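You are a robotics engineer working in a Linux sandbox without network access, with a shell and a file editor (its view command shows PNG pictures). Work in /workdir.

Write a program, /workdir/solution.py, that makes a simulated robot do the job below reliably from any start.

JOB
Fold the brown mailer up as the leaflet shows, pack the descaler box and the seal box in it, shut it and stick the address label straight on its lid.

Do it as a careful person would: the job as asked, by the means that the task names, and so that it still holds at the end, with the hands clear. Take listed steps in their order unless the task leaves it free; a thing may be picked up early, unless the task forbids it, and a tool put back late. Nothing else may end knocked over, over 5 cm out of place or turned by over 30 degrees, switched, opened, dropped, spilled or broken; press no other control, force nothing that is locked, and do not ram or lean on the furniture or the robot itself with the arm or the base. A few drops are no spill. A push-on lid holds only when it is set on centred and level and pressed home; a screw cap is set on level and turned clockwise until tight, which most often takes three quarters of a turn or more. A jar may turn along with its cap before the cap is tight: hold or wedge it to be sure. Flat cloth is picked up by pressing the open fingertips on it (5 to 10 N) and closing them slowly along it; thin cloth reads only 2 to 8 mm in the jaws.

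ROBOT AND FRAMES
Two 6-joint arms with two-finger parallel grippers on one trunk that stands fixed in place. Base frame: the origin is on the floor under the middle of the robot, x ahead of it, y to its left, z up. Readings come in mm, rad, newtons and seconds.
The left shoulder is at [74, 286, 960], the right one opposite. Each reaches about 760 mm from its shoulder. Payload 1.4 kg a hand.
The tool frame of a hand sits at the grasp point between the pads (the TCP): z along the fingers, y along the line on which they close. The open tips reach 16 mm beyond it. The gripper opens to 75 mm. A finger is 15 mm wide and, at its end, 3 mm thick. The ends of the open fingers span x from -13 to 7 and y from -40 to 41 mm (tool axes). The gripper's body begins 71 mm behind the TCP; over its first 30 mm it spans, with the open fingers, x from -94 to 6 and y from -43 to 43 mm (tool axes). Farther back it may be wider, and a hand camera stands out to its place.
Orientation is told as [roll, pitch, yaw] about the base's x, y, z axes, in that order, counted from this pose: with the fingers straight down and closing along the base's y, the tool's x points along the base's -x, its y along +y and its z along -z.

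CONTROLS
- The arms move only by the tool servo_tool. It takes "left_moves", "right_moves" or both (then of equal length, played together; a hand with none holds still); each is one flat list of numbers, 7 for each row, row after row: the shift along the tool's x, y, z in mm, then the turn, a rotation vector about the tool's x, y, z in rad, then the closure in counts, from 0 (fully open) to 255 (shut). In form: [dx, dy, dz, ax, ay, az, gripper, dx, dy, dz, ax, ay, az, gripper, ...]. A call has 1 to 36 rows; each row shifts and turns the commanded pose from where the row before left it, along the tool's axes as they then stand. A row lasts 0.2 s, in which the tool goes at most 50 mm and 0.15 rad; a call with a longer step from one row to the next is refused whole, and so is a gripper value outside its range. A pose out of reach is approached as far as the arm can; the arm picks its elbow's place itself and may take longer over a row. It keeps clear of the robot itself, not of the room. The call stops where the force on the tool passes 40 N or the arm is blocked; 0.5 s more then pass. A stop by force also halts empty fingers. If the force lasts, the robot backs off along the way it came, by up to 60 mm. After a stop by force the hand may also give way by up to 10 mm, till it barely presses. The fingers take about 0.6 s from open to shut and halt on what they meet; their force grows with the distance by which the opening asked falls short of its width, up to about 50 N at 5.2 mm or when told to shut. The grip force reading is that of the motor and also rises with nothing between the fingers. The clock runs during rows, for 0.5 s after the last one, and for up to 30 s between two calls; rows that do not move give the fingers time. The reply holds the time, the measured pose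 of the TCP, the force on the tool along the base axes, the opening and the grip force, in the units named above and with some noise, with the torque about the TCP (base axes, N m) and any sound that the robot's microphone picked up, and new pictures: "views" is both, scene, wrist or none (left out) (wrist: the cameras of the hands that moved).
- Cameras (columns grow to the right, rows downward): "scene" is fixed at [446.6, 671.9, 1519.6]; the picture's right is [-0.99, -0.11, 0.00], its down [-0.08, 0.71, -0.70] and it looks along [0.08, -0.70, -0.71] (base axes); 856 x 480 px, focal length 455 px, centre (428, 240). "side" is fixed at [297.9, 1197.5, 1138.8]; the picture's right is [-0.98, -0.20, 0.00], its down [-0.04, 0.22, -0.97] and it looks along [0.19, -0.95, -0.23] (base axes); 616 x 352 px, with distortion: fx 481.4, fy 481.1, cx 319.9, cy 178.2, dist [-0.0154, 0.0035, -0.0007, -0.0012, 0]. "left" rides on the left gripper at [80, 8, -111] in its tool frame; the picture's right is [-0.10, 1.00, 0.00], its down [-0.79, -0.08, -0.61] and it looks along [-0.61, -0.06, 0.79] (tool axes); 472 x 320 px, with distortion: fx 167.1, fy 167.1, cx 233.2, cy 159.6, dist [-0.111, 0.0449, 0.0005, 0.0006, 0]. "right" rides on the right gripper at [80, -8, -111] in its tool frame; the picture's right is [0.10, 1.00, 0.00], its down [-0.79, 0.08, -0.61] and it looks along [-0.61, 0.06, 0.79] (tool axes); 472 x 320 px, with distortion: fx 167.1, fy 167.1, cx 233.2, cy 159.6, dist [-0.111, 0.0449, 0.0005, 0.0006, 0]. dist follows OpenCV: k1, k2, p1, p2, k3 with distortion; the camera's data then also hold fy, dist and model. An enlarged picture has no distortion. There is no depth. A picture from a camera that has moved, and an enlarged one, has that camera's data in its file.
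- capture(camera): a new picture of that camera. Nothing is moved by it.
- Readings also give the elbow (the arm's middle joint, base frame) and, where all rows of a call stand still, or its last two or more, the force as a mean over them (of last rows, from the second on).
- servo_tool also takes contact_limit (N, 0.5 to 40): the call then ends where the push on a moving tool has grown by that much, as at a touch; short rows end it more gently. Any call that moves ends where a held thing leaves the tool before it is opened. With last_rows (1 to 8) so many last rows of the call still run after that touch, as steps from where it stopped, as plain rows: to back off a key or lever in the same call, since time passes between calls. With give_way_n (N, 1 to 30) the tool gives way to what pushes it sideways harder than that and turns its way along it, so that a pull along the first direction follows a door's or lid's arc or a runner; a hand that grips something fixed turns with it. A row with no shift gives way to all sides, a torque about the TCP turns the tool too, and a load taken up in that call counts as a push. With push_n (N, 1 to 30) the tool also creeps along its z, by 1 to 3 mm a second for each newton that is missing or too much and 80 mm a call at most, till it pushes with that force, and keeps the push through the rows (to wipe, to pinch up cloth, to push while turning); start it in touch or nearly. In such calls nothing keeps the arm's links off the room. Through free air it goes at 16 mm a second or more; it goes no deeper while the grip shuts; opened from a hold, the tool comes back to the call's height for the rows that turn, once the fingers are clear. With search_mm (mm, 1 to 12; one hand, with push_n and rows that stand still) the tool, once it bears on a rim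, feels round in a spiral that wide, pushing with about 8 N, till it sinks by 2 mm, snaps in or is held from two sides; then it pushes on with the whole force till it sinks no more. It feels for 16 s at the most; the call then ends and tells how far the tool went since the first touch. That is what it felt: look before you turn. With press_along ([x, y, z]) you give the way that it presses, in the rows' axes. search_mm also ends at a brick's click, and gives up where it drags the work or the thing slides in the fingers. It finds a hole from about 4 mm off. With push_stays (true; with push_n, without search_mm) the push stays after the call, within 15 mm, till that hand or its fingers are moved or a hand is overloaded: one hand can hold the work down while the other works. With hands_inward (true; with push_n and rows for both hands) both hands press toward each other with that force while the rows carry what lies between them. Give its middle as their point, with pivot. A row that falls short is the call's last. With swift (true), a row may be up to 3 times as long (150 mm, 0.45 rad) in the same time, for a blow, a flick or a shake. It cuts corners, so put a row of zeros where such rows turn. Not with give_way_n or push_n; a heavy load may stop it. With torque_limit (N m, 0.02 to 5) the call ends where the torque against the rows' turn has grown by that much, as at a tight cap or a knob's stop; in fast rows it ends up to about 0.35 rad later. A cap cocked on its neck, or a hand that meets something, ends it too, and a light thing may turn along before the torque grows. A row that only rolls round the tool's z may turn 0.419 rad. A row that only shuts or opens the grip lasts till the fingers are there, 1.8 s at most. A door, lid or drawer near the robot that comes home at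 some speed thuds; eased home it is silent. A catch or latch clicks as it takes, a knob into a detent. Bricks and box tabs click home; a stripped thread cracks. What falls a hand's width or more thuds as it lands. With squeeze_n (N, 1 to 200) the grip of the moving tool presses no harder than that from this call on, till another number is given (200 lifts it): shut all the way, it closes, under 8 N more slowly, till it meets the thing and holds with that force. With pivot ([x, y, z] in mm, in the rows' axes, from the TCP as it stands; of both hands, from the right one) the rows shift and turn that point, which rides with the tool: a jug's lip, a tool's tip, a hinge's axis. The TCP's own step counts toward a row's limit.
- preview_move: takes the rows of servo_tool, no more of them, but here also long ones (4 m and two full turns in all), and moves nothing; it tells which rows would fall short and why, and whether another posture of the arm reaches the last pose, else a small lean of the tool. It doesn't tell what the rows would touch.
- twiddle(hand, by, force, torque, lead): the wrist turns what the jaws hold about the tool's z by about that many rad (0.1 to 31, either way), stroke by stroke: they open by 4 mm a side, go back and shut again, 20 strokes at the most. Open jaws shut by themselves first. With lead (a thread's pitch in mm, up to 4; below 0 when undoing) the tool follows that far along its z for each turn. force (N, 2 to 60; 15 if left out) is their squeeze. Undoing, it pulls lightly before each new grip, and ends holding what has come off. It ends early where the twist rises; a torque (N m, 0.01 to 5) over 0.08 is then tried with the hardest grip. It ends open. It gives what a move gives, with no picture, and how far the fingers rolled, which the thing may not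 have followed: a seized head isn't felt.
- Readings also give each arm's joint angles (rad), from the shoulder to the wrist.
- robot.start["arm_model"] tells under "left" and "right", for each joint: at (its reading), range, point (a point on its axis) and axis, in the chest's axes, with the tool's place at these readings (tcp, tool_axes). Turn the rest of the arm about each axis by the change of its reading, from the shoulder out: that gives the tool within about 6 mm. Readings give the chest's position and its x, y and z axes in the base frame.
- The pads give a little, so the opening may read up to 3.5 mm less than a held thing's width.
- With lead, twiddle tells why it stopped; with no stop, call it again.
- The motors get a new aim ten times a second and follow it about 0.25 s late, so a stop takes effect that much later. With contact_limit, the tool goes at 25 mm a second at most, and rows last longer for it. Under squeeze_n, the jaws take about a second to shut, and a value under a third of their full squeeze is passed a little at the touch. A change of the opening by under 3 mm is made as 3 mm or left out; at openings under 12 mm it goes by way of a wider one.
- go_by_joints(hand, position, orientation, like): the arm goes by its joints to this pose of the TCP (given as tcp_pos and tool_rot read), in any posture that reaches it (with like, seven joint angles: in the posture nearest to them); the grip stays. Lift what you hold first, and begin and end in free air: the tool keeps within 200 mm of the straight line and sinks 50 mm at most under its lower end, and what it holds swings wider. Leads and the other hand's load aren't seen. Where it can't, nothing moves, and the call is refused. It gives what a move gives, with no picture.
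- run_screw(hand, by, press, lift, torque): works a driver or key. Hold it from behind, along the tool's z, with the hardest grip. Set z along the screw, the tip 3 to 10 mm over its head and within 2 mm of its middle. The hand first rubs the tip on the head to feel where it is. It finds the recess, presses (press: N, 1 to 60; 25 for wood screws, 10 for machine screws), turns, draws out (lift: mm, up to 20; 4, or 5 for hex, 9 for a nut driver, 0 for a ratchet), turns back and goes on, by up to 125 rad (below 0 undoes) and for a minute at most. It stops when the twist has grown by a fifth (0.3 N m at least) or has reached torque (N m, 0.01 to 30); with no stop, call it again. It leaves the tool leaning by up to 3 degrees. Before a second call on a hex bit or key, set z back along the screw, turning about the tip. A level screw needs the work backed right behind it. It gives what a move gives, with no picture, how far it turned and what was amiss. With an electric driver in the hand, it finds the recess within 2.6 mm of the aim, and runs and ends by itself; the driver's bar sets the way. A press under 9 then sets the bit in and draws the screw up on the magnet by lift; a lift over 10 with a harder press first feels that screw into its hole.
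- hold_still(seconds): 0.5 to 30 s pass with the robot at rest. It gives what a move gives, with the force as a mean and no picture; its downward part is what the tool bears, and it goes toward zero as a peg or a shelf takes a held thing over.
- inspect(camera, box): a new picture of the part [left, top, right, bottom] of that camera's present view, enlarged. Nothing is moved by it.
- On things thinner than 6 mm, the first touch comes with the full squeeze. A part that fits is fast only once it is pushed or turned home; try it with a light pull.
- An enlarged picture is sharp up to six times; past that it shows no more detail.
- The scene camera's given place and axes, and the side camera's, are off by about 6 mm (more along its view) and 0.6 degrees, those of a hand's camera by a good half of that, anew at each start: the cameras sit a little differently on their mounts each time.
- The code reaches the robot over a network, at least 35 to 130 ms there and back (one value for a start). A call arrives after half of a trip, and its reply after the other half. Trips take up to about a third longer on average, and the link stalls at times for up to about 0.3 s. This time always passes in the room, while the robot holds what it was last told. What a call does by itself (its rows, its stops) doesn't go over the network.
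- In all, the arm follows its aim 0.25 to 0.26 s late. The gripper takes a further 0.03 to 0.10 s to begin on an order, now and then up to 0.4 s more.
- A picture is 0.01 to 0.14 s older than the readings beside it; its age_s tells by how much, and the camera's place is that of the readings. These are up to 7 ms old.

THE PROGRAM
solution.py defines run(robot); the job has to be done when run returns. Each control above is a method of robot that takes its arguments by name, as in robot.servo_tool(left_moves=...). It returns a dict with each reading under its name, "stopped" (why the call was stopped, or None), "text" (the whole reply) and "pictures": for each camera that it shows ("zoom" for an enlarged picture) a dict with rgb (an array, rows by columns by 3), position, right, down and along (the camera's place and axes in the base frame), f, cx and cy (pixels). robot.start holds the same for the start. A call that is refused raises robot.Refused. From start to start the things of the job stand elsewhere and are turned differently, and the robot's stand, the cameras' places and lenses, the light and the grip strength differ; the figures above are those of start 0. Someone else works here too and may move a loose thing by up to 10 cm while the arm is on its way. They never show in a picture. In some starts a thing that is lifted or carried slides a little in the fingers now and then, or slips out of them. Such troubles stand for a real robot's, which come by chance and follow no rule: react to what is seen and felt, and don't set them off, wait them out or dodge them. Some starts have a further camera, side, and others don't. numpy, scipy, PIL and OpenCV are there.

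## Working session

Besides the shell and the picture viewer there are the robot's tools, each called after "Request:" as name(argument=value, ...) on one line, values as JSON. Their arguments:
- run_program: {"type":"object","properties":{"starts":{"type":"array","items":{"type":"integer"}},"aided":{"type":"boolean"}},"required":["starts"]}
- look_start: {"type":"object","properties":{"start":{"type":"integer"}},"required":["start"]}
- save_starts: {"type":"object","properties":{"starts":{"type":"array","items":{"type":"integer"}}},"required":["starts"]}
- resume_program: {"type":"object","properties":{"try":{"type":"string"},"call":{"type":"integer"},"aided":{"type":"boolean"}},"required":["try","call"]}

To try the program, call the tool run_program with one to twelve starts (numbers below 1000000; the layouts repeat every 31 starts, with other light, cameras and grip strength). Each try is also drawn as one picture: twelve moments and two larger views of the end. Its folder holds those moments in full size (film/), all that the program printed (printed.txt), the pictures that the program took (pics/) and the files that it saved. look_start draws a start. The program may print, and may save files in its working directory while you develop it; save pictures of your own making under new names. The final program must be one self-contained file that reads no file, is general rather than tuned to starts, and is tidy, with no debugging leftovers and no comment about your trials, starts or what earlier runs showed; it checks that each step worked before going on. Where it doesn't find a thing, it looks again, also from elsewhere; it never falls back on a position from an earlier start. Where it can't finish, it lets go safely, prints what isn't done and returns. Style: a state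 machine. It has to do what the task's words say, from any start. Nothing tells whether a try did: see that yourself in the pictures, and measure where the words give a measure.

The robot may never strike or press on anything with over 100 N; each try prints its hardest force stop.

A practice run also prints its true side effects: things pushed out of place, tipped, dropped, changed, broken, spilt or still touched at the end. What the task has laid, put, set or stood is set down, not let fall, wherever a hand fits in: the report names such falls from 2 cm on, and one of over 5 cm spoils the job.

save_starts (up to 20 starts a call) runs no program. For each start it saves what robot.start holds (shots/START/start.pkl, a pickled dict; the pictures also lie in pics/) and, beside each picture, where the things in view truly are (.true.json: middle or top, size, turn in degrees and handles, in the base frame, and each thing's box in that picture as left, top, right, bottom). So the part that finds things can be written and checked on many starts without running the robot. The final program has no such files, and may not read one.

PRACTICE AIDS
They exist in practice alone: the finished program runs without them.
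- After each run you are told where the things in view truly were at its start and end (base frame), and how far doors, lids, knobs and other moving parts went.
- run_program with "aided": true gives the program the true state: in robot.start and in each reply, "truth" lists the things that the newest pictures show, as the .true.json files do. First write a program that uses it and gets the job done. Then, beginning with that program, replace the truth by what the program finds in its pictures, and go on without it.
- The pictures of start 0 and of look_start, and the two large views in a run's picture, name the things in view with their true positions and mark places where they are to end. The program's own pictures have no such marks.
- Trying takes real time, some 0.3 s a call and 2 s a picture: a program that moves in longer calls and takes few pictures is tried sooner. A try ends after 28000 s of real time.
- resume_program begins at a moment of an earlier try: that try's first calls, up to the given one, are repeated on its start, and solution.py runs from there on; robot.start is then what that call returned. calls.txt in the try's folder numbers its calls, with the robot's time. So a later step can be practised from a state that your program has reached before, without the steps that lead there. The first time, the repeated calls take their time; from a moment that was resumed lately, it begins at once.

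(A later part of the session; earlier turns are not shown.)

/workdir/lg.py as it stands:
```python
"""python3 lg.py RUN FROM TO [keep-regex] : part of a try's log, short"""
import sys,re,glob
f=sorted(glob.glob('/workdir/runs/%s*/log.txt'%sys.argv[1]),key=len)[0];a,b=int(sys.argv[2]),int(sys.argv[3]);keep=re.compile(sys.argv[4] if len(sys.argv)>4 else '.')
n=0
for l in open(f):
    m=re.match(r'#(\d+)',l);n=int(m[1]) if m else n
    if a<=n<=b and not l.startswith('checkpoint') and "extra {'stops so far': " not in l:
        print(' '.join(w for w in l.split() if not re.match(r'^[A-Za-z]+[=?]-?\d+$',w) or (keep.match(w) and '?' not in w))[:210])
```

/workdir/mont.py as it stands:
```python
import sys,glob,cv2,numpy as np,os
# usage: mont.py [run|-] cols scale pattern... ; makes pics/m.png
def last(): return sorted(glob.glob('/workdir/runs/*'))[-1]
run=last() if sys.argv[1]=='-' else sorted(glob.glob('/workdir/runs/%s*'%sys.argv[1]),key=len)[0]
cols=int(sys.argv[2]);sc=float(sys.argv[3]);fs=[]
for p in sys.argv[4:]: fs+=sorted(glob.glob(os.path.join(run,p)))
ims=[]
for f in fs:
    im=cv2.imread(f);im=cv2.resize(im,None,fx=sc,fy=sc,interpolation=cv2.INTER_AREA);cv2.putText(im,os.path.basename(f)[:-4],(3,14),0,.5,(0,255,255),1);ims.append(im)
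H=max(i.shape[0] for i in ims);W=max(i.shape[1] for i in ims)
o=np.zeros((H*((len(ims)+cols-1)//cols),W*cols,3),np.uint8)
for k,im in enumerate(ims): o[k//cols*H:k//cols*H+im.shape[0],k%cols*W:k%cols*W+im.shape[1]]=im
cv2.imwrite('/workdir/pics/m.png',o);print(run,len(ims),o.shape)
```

```bash
cd /workdir && python3 lg.py 112_start70 725 765 '^(B|F|LID|TF|lw|rw)='; python3 lg.py 112_start71 764 793 '^(B|F|LID|TF|lw|rw)=';  python3 lg.py 112_start71 812 862 '^(LID)='; grep -h 'seen q.* lid=' runs/112_start70/log.txt | tail -3 | cut -c1-80; cat runs/112_start70/printed.txt | tail -30
```

```text
#725 seen q0.85 [377.5 202.2] -84.4 | 382,205,741 y-84 B=89 F=89 lw=90 LID=-11 TF=56
#725 MARK shutting t1078 | 382,205,741 y-84 B=89 F=89 lw=90 LID=-11 TF=56
#728 lean 1 |l e-2,-1,-2 F-0,-1,-2 o22 | 382,205,741 y-84 B=90 lw=90 LID=1 rw=92 TF=56
#729 lean 20 |l e-2,-1,-3 F-0,-1,-1 o18 | 382,205,741 y-84 B=91 F=89 lw=90 LID=18 rw=92 TF=56
#730 lean 38 |l e-1,4,1 F-0,-1,-1 o17 | 380,205,741 y-85 B=91 F=89 lw=90 LID=33 rw=92 TF=56
#731 lean 56 |l e-1,3,3 F0,1,-3 o12 | 380,205,741 y-85 B=91 F=89 lw=90 LID=51 rw=92 TF=56
#734 seen q0.81 [373.1 200.2] -85.0 | 377,203,741 y-85 lw=90 TF=56
#734 MARK shutting t1097 | 377,203,741 y-85 lw=90 TF=56
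#742 backstop |r e-2,-3,2 F1,0,-9 o70 | 377,203,741 y-85 B=91 F=89 LID=24 rw=92
#747 tuck 29 68 |l e1,-0,2 F0,0,-2 o5 |r e-1,-2,3 F0,0,-9 o71 | 377,203,741 y-85 B=91 F=89 lw=90 LID=26 rw=92 TF=65
#748 tuck 42 78 |l e1,4,1 F0,1,-3 o6 |r e-1,-2,3 F0,0,-9 o71 | 378,203,741 y-85 B=91 F=89 lw=90 LID=36 rw=92 TF=82
#749 tuck 46 92 |l e1,3,-2 F-0,2,-2 o9 |r e-1,-2,3 F0,0,-9 o71 | 379,203,741 y-84 B=91 F=89 lw=90 LID=42 rw=92 TF=95
#750 tuck 48 106 |l e0,2,0 F-0,2,-2 o10 |r e-1,-2,3 F0,0,-9 o71 | 379,203,741 y-84 B=91 F=89 lw=90 LID=44 rw=92 TF=106
#751 tuck 50 118 |l e-0,-0,1 F0,3,-3 o10 g49.4 |r e-1,-2,3 F0,0,-9 o71 | 379,203,741 y-85 B=90 F=89 lw=90 LID=46 rw=92 TF=116
#752 tuck 58 118 |l e-0,1,0 F-0,2,-2 o4 |r e-1,-2,3 F0,0,-9 o71 | 379,203,741 y-85 B=90 F=89 lw=90 LID=54 rw=92 TF=116
#753 tuck 66 120 |l e-0,-1,1 F0,3,-5 o9 |r e-1,-2,3 F0,0,-9 o71 | 379,203,741 y-85 B=90 F=89 lw=90 LID=62 rw=92 TF=116
#754 tuck 72 124 |l e-1,-5,-1 F0,4,-6 o12 |r e-1,-2,3 F0,0,-9 o71 | 379,203,741 y-85 B=90 F=89 lw=90 LID=70 rw=92 TF=115
#755 pressed (73, 22, 57, 4.5) |l e1,-0,-1 F0,0,-6 o31 | 379,203,741 y-85 B=91 F=88 lw=90 LID=72 rw=92 TF=102
#756 pressed (75, 6, 57, 4.5) |l e0,-1,-5 F-0,-1,-3 o20 | 379,203,741 y-85 B=91 F=88 lw=90 LID=76 rw=92 TF=99
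#757 pressed (78, 3, 75.0, 4.5) |l e-1,-0,-4 F0,-1,-4 o20 | 377,203,741 y-85 B=91 F=88 lw=90 LID=78 rw=92 TF=98
#758 pressed (90, 3, 75.0, 5) |l e-1,2,6 F1,2,-12 o29 | 377,203,741 y-85 B=90 F=88 lw=90 LID=81 rw=92 TF=96
#759 pressed (90, 3, 75.0, 10) |l e-1,2,6 F1,2,-17 o48 | 377,203,741 y-85 B=90 F=88 lw=90 LID=81 rw=92 TF=96
#764 seen q0.94 [371.1 199.8] -86.3 | 375,203,741 y-86 F=89 lw=90 TF=96
#764 MARK shutting t1151 | 375,203,741 y-86 F=89 lw=90 TF=96
#764 MARK peeling_label t1151 | 375,203,741 y-86 F=89 lw=90 TF=96
#764 seen q0.65 [363.6 200.1] -86.0 | 373,199,741 y-86
#764 MARK shutting t1149 | 373,199,741 y-86
#772 backstop |r e2,-0,0 F-0,0,-9 o67 | 373,199,741 y-86 B=91 F=89 LID=23 rw=90
#776 tuck 29 61 |l e0,-1,1 F1,0,-2 o4 |r e2,-0,0 F-0,0,-9 o67 | 373,199,741 y-86 B=91 F=89 lw=90 LID=25 rw=90 TF=61
#777 tuck 42 78 |l e1,3,-1 F0,1,-2 o6 |r e2,-0,0 F-0,0,-9 o67 | 373,199,741 y-86 B=91 F=89 lw=90 LID=37 rw=90 TF=85
#778 tuck 46 92 |l e-0,4,-2 F0,2,-2 o9 g75.0 |r e2,-0,0 F-0,0,-9 o67 | 376,199,741 y-85 B=91 F=89 lw=90 LID=43 rw=90 TF=94
#779 tuck 48 106 |l e-1,2,1 F0,3,-3 o11 |r e2,-0,0 F-0,0,-9 o67 | 376,199,741 y-86 B=91 F=89 lw=90 LID=44 rw=90 TF=105
#780 tuck 50 118 |l e-0,-1,-1 F0,3,-2 o11 |r e2,-0,0 F-0,0,-9 o67 | 376,199,741 y-86 B=91 F=89 lw=90 LID=48 rw=90 TF=116
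#781 tuck 58 118 |l e-1,0,0 F-0,2,-2 o2 |r e2,-0,0 F-0,0,-9 o67 | 376,199,741 y-86 B=91 F=89 lw=90 LID=54 rw=90 TF=116
#782 tuck 66 120 |l e-1,-0,1 F0,2,-3 o6 |r e2,-0,0 F-0,0,-9 o67 | 376,199,741 y-86 B=91 F=89 lw=90 LID=62 rw=90 TF=117
#783 tuck 72 124 |l e-1,-3,-2 F0,1,-3 o9 |r e2,-0,0 F-0,0,-9 o67 | 376,200,741 y-86 B=90 F=89 lw=90 LID=71 rw=90 TF=116
#784 pressed (73, 22, 57, 4.5) |l e0,1,-1 F-0,-2,-3 o30 | 376,199,741 y-86 B=91 F=88 lw=90 LID=72 rw=90 TF=103
#785 pressed (75, 6, 57, 4.5) |l e-1,-2,-5 F-0,-1,-2 o18 | 374,199,741 y-86 B=91 F=88 lw=90 LID=77 rw=90 TF=99
#786 pressed (78, 3, 75.0, 4.5) |l e-0,-0,-4 F0,-2,-2 o19 | 373,199,741 y-87 B=91 F=88 lw=90 LID=78 rw=90 TF=98
#787 pressed (90, 3, 75.0, 5) |l e-1,-1,-2 F0,-1,-4 o21 | 372,199,741 y-87 B=91 F=89 lw=90 LID=89 rw=90 TF=89
#788 pressed (90, 3, 75.0, 10) |l e-3,-2,-4 F0,-1,-8 o39 | 371,199,741 y-87 B=91 F=89 lw=90 LID=91 rw=90 TF=88
#793 seen q0.74 [363.7 200.2] -87.4 | 371,199,741 y-87
#793 MARK shutting t1207 | 371,199,741 y-87
#793 MARK peeling_label t1207 | 371,199,741 y-87
#812 MARK sticking_label t1248 | 371,199,741 y-87 LID=91
#813 feeder 121 49 of 235
#815 seen q0.78 [362.6 200.8] -88.3 | 371,199,741 y-87 LID=91
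#824 hangs 1.00 askew 0.1 [370. 188.3 859.5] -88.9 true [379.0, 189.0, 860.0] -88.0
#829 laid |r e-1,1,5 F-0,-0,1 o4 | 371,199,741 y-87 LID=91
#836 pinned |r e-1,1,4 F-0,-0,1 o4 |l e2,-1,1 F1,0,-7 o23 | 371,199,741 y-87 LID=91
#839 extra {'right hand out of reach, approached as far as the arm can': 'row 8 (row 8: the arm would meet the other arm; short by 6.0 mm and 0.0 rad)'}
#841 extra {'right hand out of reach, approached as far as the arm can': 'row 1 (row 1: the arm would meet the other arm; short by 5.0 mm and 0.0 rad)'}
Trouble in sticking label: a move was cut short: row 1 (row 1: the arm would meet the other arm; short by 5.0 mm and 0.0 rad)
#842 TROUBLE a move was cut short: row 1 (row 1: the arm would meet the other arm; short by 5.0 mm and 0.0 rad) ['240, in sticking_label', '354, in stick', '277, in move', '324, in play']
#842 trouble |l e2,-1,1 F1,0,-7 o23 |r e2,3,-0 F-0,-0,0 o3 | 371,199,741 y-87 LID=91
#852 seen q0.73 [369. 199.] -86.3 | 376,198,741 y-86
#857 seen q0.79 [366.6 198.2] -86.2 | 376,198,741 y-86 LID=91
#859 seen q0.81 [366.6 198.5] -86.3 | 376,198,741 y-86 LID=91
#860 MARK sticking_label t1326 | 376,198,741 y-86
#861 feeder 121 49 of 235
#861 MARK pressing_label t1326 | 376,198,741 y-86
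#764   seen q0.94 [371.1 199.8] -86.3 lid=90 | 375,203,741 y-86 B?90 F=89 lbe=89
#788   seen q0.93 [370.1 199.5] -86.7 lid=91 | 375,203,741 y-86 B=90 F=89 lbe?89
#848   seen q0.91 [354.5 198.7] -88.4 lid=91 | 359,202,741 y-88 B?91 F=89 lbe=89
reached
checking
```

```bash
cd /workdir && sed -n 1,400p src/packing.py
```

```text
from folding import *

# ---------------------------------------------------------------- the cartons and the label
# The label's own axes: y from the end that juts out of its feeder to the other end.

DESCALER = Block("descaler box", (90, 50, 20), Camera.blue)
SEALS = Block("seal box", (75, 46, 18), Camera.yellow)
LABEL = Block("address label", (60, 90, 0), Camera.white)
BOARD_TOP, FEEDER_TOP = TABLE + 12, TABLE + 87
TABLE_IS_SURE = 340.0  # nearer to the robot than this, the table may end
FEEDER_OUTLINE = ((56, -19), (56, 93), (-56, 93), (-56, -19))
SEARCH_SPOTS = ((480, -220), (580, -330), (600, -130), (350, -330), (350, -130), (430, 40))
PACKING_PLACES = {DESCALER.name: -31, SEALS.name: 33}
PACKING_LEAN, PACKING_SQUEEZE, NUDGE, LEAST_ROOM = 38, 12, 28.0, -7.0
TIP_CORNER = vec(7, 0, 16)
SHUT_FINGERS = np.array([(x, y * (3 + back / 4), 16 - back) for back in range(0, 30, 2) for x in (7, -7 - 0.8 * back) for y in (-1, 1)])


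class Packing(Folding):
    def __init__(self, robot):
        super().__init__(robot)
        self.seen, self.taken_at, self.packed, self.in_hand, self.label_plan = {}, {}, set(), None, None

    def over_floor(self, point):
        return (abs(self.mailer.place.local(point)[:2]) < (HALF_WIDTH, HALF_DEPTH)).all()

    def top_of(self, thing, point):
        """How high the label lies, or the top of a carton that stands at a point: in the mailer, on the board or on the table."""
        if thing.name == LABEL.name:
            return FEEDER_TOP
        on_board = self.fixtures[1].gaps(np.array([[*point[:2], TABLE, 0]]))[0] < 5
        return thing.size[2] + (TABLE + CARD if self.over_floor(point) else BOARD_TOP if on_board else TABLE)

    def measure(self, thing, stand):
        """Measures a thing near where it is thought to be, if need be from a second side; gives it and the camera, or None."""
        camera = None
        for _ in range(2):
            view = self.lookout("right", thing.place.origin, 250, camera and camera.position)
            camera, (x, y, height) = view.camera, thing.place.origin
            score, found = thing.search(view, vec(x, y) + vec(-1, 1)[:, None] * 110, height, stand)
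            ray = found.place.origin - camera.position
            x, y, height = camera.position + ray * (self.top_of(thing, found.place.origin) - camera.position[2]) / ray[2]
            found, share = fit_thing([view], thing.at(Frame(x, y, found.place.yaw, height)), {}, 10)
            self.note(f"   close {score:.2f} {share:.2f}", found, view)
            if score > 0.55 and score + share > 1.2:
                return found, camera

    def find(self, thing, stand=None):
        """Looks for a carton or the label where it was last seen, and then from one place after another."""
        found = thing.name in self.seen and self.measure(self.seen[thing.name], stand)
        for spot in SEARCH_SPOTS:
            if found:
                break
            height = FEEDER_TOP if stand else BOARD_TOP + thing.size[2]
            score, guess = thing.search(self.lookout("right", vec(*spot, height), 370), spot + vec(-1, 1)[:, None] * (280, 230), height, stand)
            self.note(f"{thing.name} from {spot}: {score:.2f} {guess.place.origin.round()} {guess.place.yaw:.0f}")
            found = score > 0.45 and self.measure(guess, stand)
        if not found:
            raise Trouble(f"the {thing.name} was not found")
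        self.seen[thing.name] = found[0]
        return found

    def find_label(self):
        """Finds the label, tells its ends apart by the barcode, and notes where the feeder and the board under it stand."""
        label, camera = self.find(LABEL, FEEDER_OUTLINE)
        barcode = np.mgrid[-18:19:2, -33:-18:2, :1].reshape(3, -1).T
        place = min((label.place, label.place.moved(0, 0, 180)), key=lambda place: sample(camera.image.min(2), camera.project(place(barcode))).mean())
        self.seen[LABEL.name] = label.at(place)
        self.fixtures = [Block("feeder", (120, 118, 75), place=place.within(0, 38)),
                         Block("board", (160, 340, 12), place=place.within(0, -68, BOARD_TOP - FEEDER_TOP))]

    def as_block(self):
        return Block("mailer", (200, 126, WALL + CARD), place=self.mailer.place.within(0, 0, WALL + CARD))

    def grasping(self, carton, way, gap, rise=0.0):
        """The goal with the fingers astride a carton; the way tells toward which end they lean and how far,
        how far they roll, and how far short of its middle they take it."""
        end, lean, roll, short = way
        place = carton.place.within(0, 0, -carton.size[2], end)
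        return Goal(place(2 - short, 0, 2 + rise), place.axes @ about(X, roll) @ leaning(lean, 0, -X), gap, TIP_CORNER)

    def best_grasp(self, carton, blocks):
        """The room that the best way of taking a carton leaves, and that way."""
        def merit(way):
            room = min(self.room("right", [self.grasping(carton, way, carton.size[1] + 20, rise)], blocks, slack=slack)
                       for rise, slack in ((0, 4), (25, 7), (55, 12), (110, 17)))
            return min(room, 12) - abs(way[1] - PACKING_LEAN) / 4 - abs(way[2]) / 5 - way[3] / 5, way

        return max(merit((end, lean, roll, short)) for end in (0, 180) for roll in (0, -6, 6, -11, 11)
                   for lean, short in ((32, 0), (38, 0), (44, 0), (27, 18), (32, 15), (38, 12)))

    def nudging(self, carton, spot, way, blocks):
        """The goals by which the shut fingertips push a carton a little by a spot of its side, or None where they have no room."""
        spot, way, best = carton.place(spot + (5 - carton.size[2]) * Z), carton.place.axes @ way, (0, None)
        for lean in (0, 15, 30, 42, 52):
            for axes in (about(Z, bearing) @ leaning(lean, 0, vec(*polar(facing), 0))
                         for bearing in range(0, 360 if lean else 90, 20) for facing in (0, 90, 180, 270)):
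                fingers = SHUT_FINGERS @ axes.T
                lowest = fingers[:, 2].min()
                lead = (fingers[fingers[:, 2] < lowest + carton.size[2] - 5] @ way).max()
                start = Goal(spot - (lead + 9) * way - lowest * Z, axes, at=np.zeros(3))
                end = start.shifted((9 + NUDGE) * way)
                path = [start.shifted(60 * unit(Z - axes[:, 2])), start.shifted(26 * Z), start, end, end.shifted(26 * Z - 8 * way)]
                best = max(best, (min(10, self.room("right", path[::-1], blocks)), path), key=lambda pair: pair[0])
                if best[0] == 10:
                    return path
        return best[1]

    def nudges(self, carton, blocks):
        """The pushes that leave a carton clear of other things, away from the table's edge and on the same level:
        where it then lies, the spot that is pushed, and which way."""
        for way, aside in ((way, aside) for way in (X, -X, Y, -Y) for aside in (0, -0.65, 0.65)):
            spot = (aside * np.cross(Z, way) - way) * carton.size / 2
            lever = np.cross(Z, spot)
            spin = NUDGE * (lever @ way) / (carton.size[:2] @ carton.size[:2] / 4 + lever @ lever)
            there = carton.at(carton.place.within(*(NUDGE * way - spin * lever), np.degrees(spin)))
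            rims = np.c_[np.vstack(there.lines(6)[4:8]) + 4 * Z, np.zeros(24)]
            if (min(block.gaps(rims).min() for block in blocks) > 2 and there.place.origin[0] > min(TABLE_IS_SURE, carton.place.origin[0] - 10)
                    and all(self.top_of(carton, there.place(22 * axis)) == there.place.origin[2] for axis in (X, -X, Y, -Y))):
                yield there, spot, way

    def plan_nudge(self, carton, blocks, room):
        """The first of the fewest pushes that bring a carton to where it can be taken with room to spare, or at least with more."""
        places, best = [(carton, None)], (max(room + 3, LEAST_ROOM), None)
        for _ in range(5):
            choices = sorted(((self.best_grasp(there, blocks)[0], here, first, there, spot, way)
                              for here, first in places for there, spot, way in self.nudges(here, blocks)), key=lambda choice: -choice[0])
            places = []
            for room, here, first, there, spot, way in choices:
                new = all(np.linalg.norm(there.place(40 * X) - other.place(40 * X)) > 8 for other, _ in places)
                path = len(places) < 6 and new and self.nudging(here, spot, way, blocks)
                if path:
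                    places.append((there, first or path))
                    best = max(best, (room, first or path), key=lambda pair: pair[0])
                if best[0] > 2:
                    return best[1]
        return best[1]

    def nudge(self, path):
        hands, (above, over, start, end, clear) = self.hands, path
        self.swing("right", above)
        hands.move(right=over)
        hands.settle("right", within=2)
        hands.move(speed=60, right=start)
        hands.settle("right", within=2, tries=2)
        hands.move(speed=40, right=end.but(force=unit(end.point - start.point)))
        hands.settle("right", within=3, tries=2)
        self.show("nudged", "right")
        hands.move(speed=80, right=[clear, clear.shifted(above.point - over.point)])

    def pick(self, carton, way):
        """Takes a carton and lifts it, unless a last look shows that it has been moved."""
        hands, gap = self.hands, carton.size[1] + 20
        self.swing("right", self.grasping(carton, way, gap, 110))
        hands.move(right=self.grasping(carton, way, gap, 45))
        hands.settle("right", within=2)
        view = self.eyes.hand_view("right")
        seen, share = fit_thing([view], carton, {}, 4)
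        self.note(f"   before {share:.2f}", seen, view)
        if share < 0.4 or np.linalg.norm(seen.place.origin - carton.place.origin) > 12:
            return hands.move(right=self.grasping(carton, way, gap, 110))
        goal = self.grasping(seen, way, gap)
        hands.move(speed=100, right=goal.shifted(22 * Z))
        hands.settle("right", within=1.5)
        hands.move(speed=60, right=goal)
        hands.settle("right", within=1.5, tries=2)
        self.show("astride", "right")
        self.close_on("right", goal, carton.size[1] - 6, PACKING_SQUEEZE)
        self.show("closed", "right")
        grip = Goal(*hands["right"].pose(), 0, np.zeros(3))
        ends = seen.place(np.outer((-1, 0, 1), X) * (seen.size[0] / 2 - 18) - 4 * Z)
        hands["right"].load = np.c_[(ends - grip.position) @ grip.axes, np.full(3, 24)]
        self.taken_at["right"], self.in_hand = goal, (carton, way)
        hands.move(speed=100, right=goal.shifted(110 * Z, gap=0))

    def put(self):
        """Sets the carton that is in hand down on the mailer's floor, near the back wall."""
        hands, (carton, (_, lean, _, short)) = self.hands, self.in_hand

        def setting_down():
            there = carton.at(self.mailer.place.within(PACKING_PLACES[carton.name], 4, CARD + carton.size[2], 90))
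            return there, self.grasping(there, (0, lean, 0, short), 0), self.mailer.place.axes[:, 1]

        there, goal, back = setting_down()
        self.swing("right", goal.shifted(110 * Z - 60 * back))
        self.look({"lid": 5})
        there, goal, back = setting_down()
        hands.move(speed=100, right=[goal.shifted(85 * Z - 25 * back), goal.shifted(74 * Z - 4 * back)])
        hands.settle("right", within=1.5)
        self.show("over", "right")
        hands.move(speed=60, right=goal.shifted(28 * Z))
        hands.settle("right", within=1.5, tries=2)
        hands.move(speed=40, dwell=1, right=goal.but(force=-3 * Z))
        self.show("down", "right")
        if hands["right"].point(TIP_CORNER)[2] - goal.point[2] > 10:
            raise Trouble(f"the {carton.name} did not come down on the mailer's floor")
        hands["right"].unload()
        self.seen[carton.name], goal = there, goal.but(gap=carton.size[1] + 7)
        hands.move(dwell=2, right=goal)
        hands.move(speed=100, right=[goal.shifted(30 * Z), goal.shifted(75 * Z - 25 * back), goal.shifted(110 * Z - 70 * back)])

    def fetch(self, carton):
        """Notes a carton as packed if it is seen in the mailer; else takes it, or pushes it to where it can be taken.
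        Tells whether any of that could be done."""
        carton, _ = self.find(carton)
        if self.over_floor(carton.place.origin):
            self.packed.add(carton.name)
            return True
        blocks = self.fixtures + [self.as_block()] + [other for other in self.seen.values() if other is not carton]
        room, way = self.best_grasp(carton, blocks)
        self.note(f"grasp {room:.0f} {way}")
        path = room < 0 and self.plan_nudge(carton, blocks, room)
        if path:
            self.nudge(path)
        elif room > LEAST_ROOM:
            self.pick(carton, way)
        return bool(path) or room > LEAST_ROOM

    def put_back(self):
        """What a hand still carries is set down where it was taken."""
        for side, goal in self.taken_at.items():
            if self.hands[side].loaded:
                self.swing(side, goal.shifted(110 * Z, gap=0))
                self.hands.move(speed=60, dwell=1, **{side: goal.but(gap=0)})
                self.hands[side].unload()
                self.let_go(side, goal.gap)
                self.park(side)

    def holding_label(self, place, way, gap=0.0, along=-28.0, rise=0.0):
        """The goal with the label's free end between the pads. The way tells how far that end is bent up and twisted,
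        how far askew the fingers point, and where their flat side faces."""
        bend, twist, askew, flat = way
        forward, aside = polar(askew)
        axes = rotation(np.radians([-bend, np.sign(askew) * twist, 0])) @ tool_axes(vec(aside, forward, 0), flat * vec(-forward, aside, 0))
        return Goal(place(-8 * aside, along, rise), place.axes @ axes, gap, TIP + 7 * np.sign(flat * askew) * X)

    def peeling(self, place, way):
        """The goals by which the open fingers come to the label, and those by which they then peel it off."""
        grip = self.holding_label(place, way, 30 + way[1] / 2)
        back = -30 * grip.axes[:, 2]
        return ([grip.shifted(1.3 * back + 80 * Z), grip.shifted(1.3 * back), grip],
                [self.holding_label(place, way, 0, along, rise) for along, rise in ((-26, 12), (-20, 28), (-8, 50), (2, 80), (2, 110))])

    def laying(self, place, way):
        """The goals by which the label's far end is laid on the lid, and those by which the fingers then leave it."""
        rise = 0.45 * way[0] + 0.2 * way[1]
        goals = [self.holding_label(place, way, 0, along, rise + more) for along, more in ((-8, 80), (-8, 55), (-8, 36), (-15, 12), (-19, 0))]
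        opened = goals[-1].shifted(4 * Z, gap=12 + way[1] / 4)
        away = -45 * opened.axes[:, 2]
        return goals, [opened, opened.shifted(away), opened.shifted(away + 50 * Z)]

    def label_spot(self, turn):
        return self.mailer.place.within(12, 1, WALL + CARD / 2, turn)

    def plan_label(self, label):
        """Which hand takes the label in which way, and in which way and turn it lays it."""
        box, plans = [self.as_block()], []
        for side in SIGN:
            for askew, flat in ((askew, flat) for askew in range(-90, 91, 10) for flat in (-1, 1) if flat * askew >= -30):
                twists = (0, 12, 24, 36) if abs(askew) > 30 else (0,)
                taken = max((min(12, self.room(side, sum(self.peeling(label.place, way), []), self.fixtures)) - abs(way[0] - 20) / 8 - way[1] / 6, way)
                            for way in ((bend, twist, askew, flat) for bend in (5, 20, 35, 50) for twist in twists))
                if taken[0] > -20:
                    laid = max((min(12, self.room(side, sum(self.laying(self.label_spot(turn), way), []), box + self.fixtures)) - abs(way[0] - 30) / 8 - way[1] / 6, way, turn)
                               for way in ((bend, twist, askew, flat) for bend in (22, 30, 40, 50) for twist in twists) for turn in (0, 180))
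                    plans.append((min(taken[0], laid[0]) + (taken[0] + laid[0]) / 10 - abs(askew) / 60, side, taken[1], *laid[1:]))
        if not plans or max(plans)[0] < -12:
            raise Trouble("no hand can both take the label and lay it on the lid")
        self.note(f"plan {max(plans)}")
        return max(plans)[1:]

    def label_is_on_feeder(self):
        """Whether the scene camera still shows white in the label's place on the dark feeder."""
        place = self.seen[LABEL.name].place
        view = self.eyes.scene_view(place.origin, 90)
        pixels = view.camera.project(place(np.mgrid[-20:21:4, -5:36:4, :1].reshape(3, -1).T))
        pixels = pixels[view.camera.shows(pixels) & (sample(view.hidden, pixels) == 0)]
        white = np.percentile(self.eyes.scene.image.min(2), 99.5)
        self.note(f"feeder {len(pixels)} {sample(view.camera.image.min(2), pixels).sum() / max(1, len(pixels)):.0f} of {white:.0f}")
        return len(pixels) > 20 and sample(view.camera.image.min(2), pixels).mean() > 0.65 * white

    def peel(self):
        """Pinches the label's free end, lifts it off its feeder and brings it over the lid."""
        hands, label = self.hands, self.seen[LABEL.name]
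        side, way, *laid = self.plan_label(label)
        self.label_plan = side, *laid
        coming, leaving = self.peeling(label.place, way)
        self.swing(side, coming[0])
        hands.move(speed=100, **{side: coming[1]})
        hands.settle(side, within=1.5)
        hands.move(speed=50, **{side: coming[2]})
        hands.settle(side, within=1.2)
        self.show("astride", side)
        self.snap(centre=label.place.origin, half=70)
        self.close_on(side, coming[2], -np.inf, 30)
        self.snap(centre=label.place.origin, half=70)
        hands.move(speed=50, **{side: leaving})
        self.snap(centre=label.place.origin + 100 * Z, half=70)
        straight = self.holding_label(label.place, (0, 0, *way[2:]))
        hands[side].load = np.c_[(label.place(np.outer((-15, 5, 20), Y)) - straight.position) @ straight.axes, np.full(3, 32)]
        self.taken_at[side] = coming[2]
        self.swing(side, self.laying(self.label_spot(laid[1]), laid[0])[0][0])

    def hanging_askew(self, side, spot, way):
        """By how many degrees the label that hangs over a spot would come to lie askew, as the other hand's camera sees it."""
        flat, hovering = self.holding_label(spot, (0, 0, *way[2:])), self.laying(spot, way)[0][1]
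        place, turn = spot.moved(0, 0, 0), hovering.axes @ flat.axes.T
        place.origin, place.axes = hovering.position + turn @ (spot.origin - flat.position), turn @ spot.axes
        view = self.lookout(OTHER[side], place.origin, 210, facing=place.axes[:, 2] + Z)
        label, share = fit_thing([view], Sheet(LABEL.name, LABEL.size, place=place), {"rise": 4, "bend": 10, "twist": 8}, 10)
        turn = spot.axes.T @ label.place.axes
        askew = np.degrees(np.arctan2(turn[1, 0] - turn[0, 1], turn[0, 0] + turn[1, 1]))
        self.note(f"   hangs {share:.2f} askew {askew:.1f}", label, view)
        return askew if share > 0.6 else 0.0

    def straighten(self, side, spot, way):
        """Holds the label over a spot and turns it till it hangs straight; gives the goals by which it is then laid."""
        aimed = spot
        for _ in range(3):
            self.hands.move(speed=80, **{side: self.laying(aimed, way)[0][1]})
            self.hands.settle(side, within=1.5)
            askew = self.hanging_askew(side, spot, way)
            self.park(OTHER[side])
            if abs(askew) < 2:
                break
            places = [aimed.within(0, -19, 0, -share * askew).within(0, 19) for share in (1, 0.6, 0.3)]
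            aimed = next((place for place in places if all(map(self.hands[side].reaches, sum(self.laying(place, way), [])))), aimed)
        return self.laying(aimed, way)

    def stick(self):
        """The label's far end is laid on the lid and pinned by the other hand; the fingers then slide off its glue."""
        side, way, turn = self.label_plan
        self.look({"lid": 3})
        hands, other, spot = self.hands, OTHER[side], self.label_spot(turn)
        self.swing(side, self.laying(spot, way)[0][0])
        coming, leaving = self.straighten(side, spot, way)
        self.snap(centre=spot.origin, half=80)
        hands.track(side, coming[2:], speed=30)
        self.show("laid", side)
        self.snap(centre=spot.origin, half=80)
        hands[side].unload()
        things = np.vstack([hands[side].spheres(hands[side].joints_for(goal), goal.gap) for goal in leaving[:2]])

        def merit(lean, axes):
            goal = touching(spot(0, 33, 0), axes, -Z)
            return min(25, self.room(other, [goal, goal.shifted(90 * unit(Z - axes[:, 2]))], self.fixtures, things)) - lean / 10, axes

        _, axes = max((merit(lean, about(Z, bearing) @ leaning(lean, 0, vec(*polar(facing), 0)))
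                       for lean in (0, 15, 30, 45) for bearing in range(0, 360, 30) for facing in (0, 90, 180, 270)), key=lambda pair: pair[0])
        self.pin(other, spot(0, 33, 0), axes, force=6)
        self.show("pinned", side, other)
        self.snap(centre=spot.origin, half=80)
        hands.move(dwell=3, **{side: leaving[0]})
        hands.move(speed=30, **{side: leaving[1]})
        self.snap(centre=spot.origin, half=80)
        self.lift_off(other)
        self.park(other)
        hands.move(**{side: leaving[2]})
        self.park(side)

    def label_on_lid(self):
        """Where the label lies on the lid, or None."""
        spot, camera = self.label_spot(self.label_plan[2]), None
        for _ in range(2):
            view = self.lookout("left", spot.origin, 230, camera and camera.position)
            score, label = LABEL.search(view, spot.origin[:2] + vec(-1, 1)[:, None] * 60, spot.origin[2])
            (label, share), camera = fit_thing([view], label, {}, 6), view.camera
            self.note(f"   on lid {score:.2f} {share:.2f} askew {wrap(label.place.yaw - spot.yaw, 180):.1f}", label, view)
            if score > 0.5 and share > 0.4:
                return Frame(*label.place.origin[:2], spot.yaw + wrap(label.place.yaw - spot.yaw, 180), spot.origin[2])

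    def dab(self, place):
        """Presses the label on with both fingertips, from its pinned end to the other and from its middle outward."""
        hands, axes = self.hands, place.axes @ leaning(0, 0, Y * np.sign(-place.axes[0, 1]))
        self.swing("left", Goal(place(0, 38, 70), axes, 8))
        for gap in (8, 30, 50):
            dabs = [Goal(place(0, along, 0), axes, gap) for along in np.linspace(38, -38, 7)]
            hands.move(left=dabs[0].shifted(14 * Z))
            hands.settle("left", within=1.5)
            for goal in dabs:
                pressed, clear = goal.but(force=-8 * Z), goal.shifted(12 * Z)
                hands.move(speed=60, left=[clear, goal.shifted(3 * Z), pressed, pressed, pressed, goal, clear, clear])
            self.show(f"dabbed {gap}", "left")
        self.lift_off("left", 70 * Z)
```

```bash
cd /workdir && ls runs/112_start70/*.png runs/112_start70/pics | tail -80 | tr '\n' ' '; python3 lg.py 112_start70 520 582 '^(LID)=' | cut -c1-170
```

```text
622_zoom.json 622_zoom.png 623_right.json 623_right.png 633_right.json 633_right.png 635_zoom.json 635_zoom.png 662_zoom.json 662_zoom.png 663_left.json 663_left.png 664_right.json 664_right.png 693_zoom.json 693_zoom.png 694_left.json 694_left.png 695_right.json 695_right.png 712_zoom.json 712_zoom.png 713_left.json 713_left.png 742_zoom.json 742_zoom.png 743_left.json 743_left.png 744_right.json 744_right.png 751_zoom.json 751_zoom.png 752_left.json 752_left.png 753_right.json 753_right.png 770_zoom.json 770_zoom.png 771_left.json 771_left.png 772_right.json 772_right.png 780_zoom.json 780_zoom.png 781_left.json 781_left.png 790_zoom.json 790_zoom.png 821_zoom.json 821_zoom.png 824_right.json 824_right.png 838_zoom.json 838_zoom.png 840_zoom.json 840_zoom.png 842_zoom.json 842_zoom.png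 844_zoom.json 844_zoom.png 845_zoom.json 845_zoom.png 846_left.json 846_left.png 849_zoom.json 849_zoom.png 850_zoom.json 850_zoom.png 854_zoom.json 854_zoom.png 863_zoom.json 863_zoom.png 866_zoom.json 866_zoom.png 874_left.json 874_left.png 906_left.json 906_left.png 908_zoom.json 908_zoom.png #520 close 0.89 0.70 [ 608.9 -136.6 770. ] -16.9 true [611.0, -137.0, 761.0] 163.0
#520 MARK packing t777 | 433,175,741 y-55 LID=-6
#523 descaler box from (480, -220): 0.56 [634. -65. 772.] -12
#526 close 0.88 1.00 [632.8 -60.7 772. ] -16.7 true [635.0, -55.0, 762.0] 163.0
#526 grasp 10 (0, 44, 0, 0)
#531 before 0.53 [639.2 -61.9 772. ] -16.7 true [635.0, -55.0, 762.0] 163.0
#537 astride |r e-1,2,3 F1,2,-3 o15 | 433,175,741 y-55 LID=-6
#538 closed |r e2,3,3 F1,1,-3 o14 g49.2 | 433,175,741 y-55 LID=-6
#542 seen q0.92 [429. 171.8] -55.2 | 433,175,741 y-55 LID=-6
#544 over |r e0,-1,-1 F-0,1,-0 o6 g49.2 | 433,175,741 y-55 LID=-6
#546 down |r e0,-4,1 F-1,3,-5 o25 g49.2 | 435,178,741 y-55
#548 MARK packing t822 | 435,178,741 y-55 LID=-6
#551 close 0.87 0.65 [402.9 193.6 763. ] -142.1 true [407.0, 193.0, 753.0] -144.0
#551 MARK packing t828 | 435,178,741 y-55 LID=-6
#554 close 0.87 0.83 [ 608.7 -138.4 770. ] -17.1 true [611.0, -137.0, 761.0] 163.0
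#554 grasp 10 (0, 38, -11, 0)
#558 before 0.55 [ 614. -142.1 770. ] -16.7 true [611.0, -137.0, 761.0] 163.0
#566 astride |r e1,3,9 F2,1,-5 o25 | 435,178,741 y-55 LID=-6
#567 closed |r e1,7,8 F1,1,-4 o25 g47.0 | 435,178,741 y-55 LID=-6
#571 seen q0.91 [430.7 174.9] -55.3 | 435,178,741 y-55 LID=-6
#573 over |r e0,-1,1 F-0,0,-1 o3 g47.0 | 435,178,741 y-55 LID=-6
#576 down |r e1,-5,-0 F-0,2,-5 o26 g45.0 | 435,178,741 y-55 LID=-6
#578 MARK packing t868 | 435,179,741 y-55 LID=-6
#581 close 0.90 0.67 [436.6 138.8 761. ] -145.2 true [444.0, 143.0, 752.0] -144.0
#581 MARK packing t875 | 435,179,741 y-55 LID=-6
#581 MARK placing_for_wings t875 | 435,179,741 y-55 LID=-6
```

```bash
cd /workdir && python3 mont.py 112_start70 3 0.9 'pics/712_*png' 'pics/713_*png' 'pics/743_*png' 'pics/751_*png' 'pics/752_*png' 'pics/770_*png' 'pics/771_*png' 'pics/780_*png' 'pics/781_*png' 'pics/790_*png' 'pics/821_*png' 'pics/908_*png'
```

```text
/workdir/runs/112_start70 12 (1728, 2310, 3)
```

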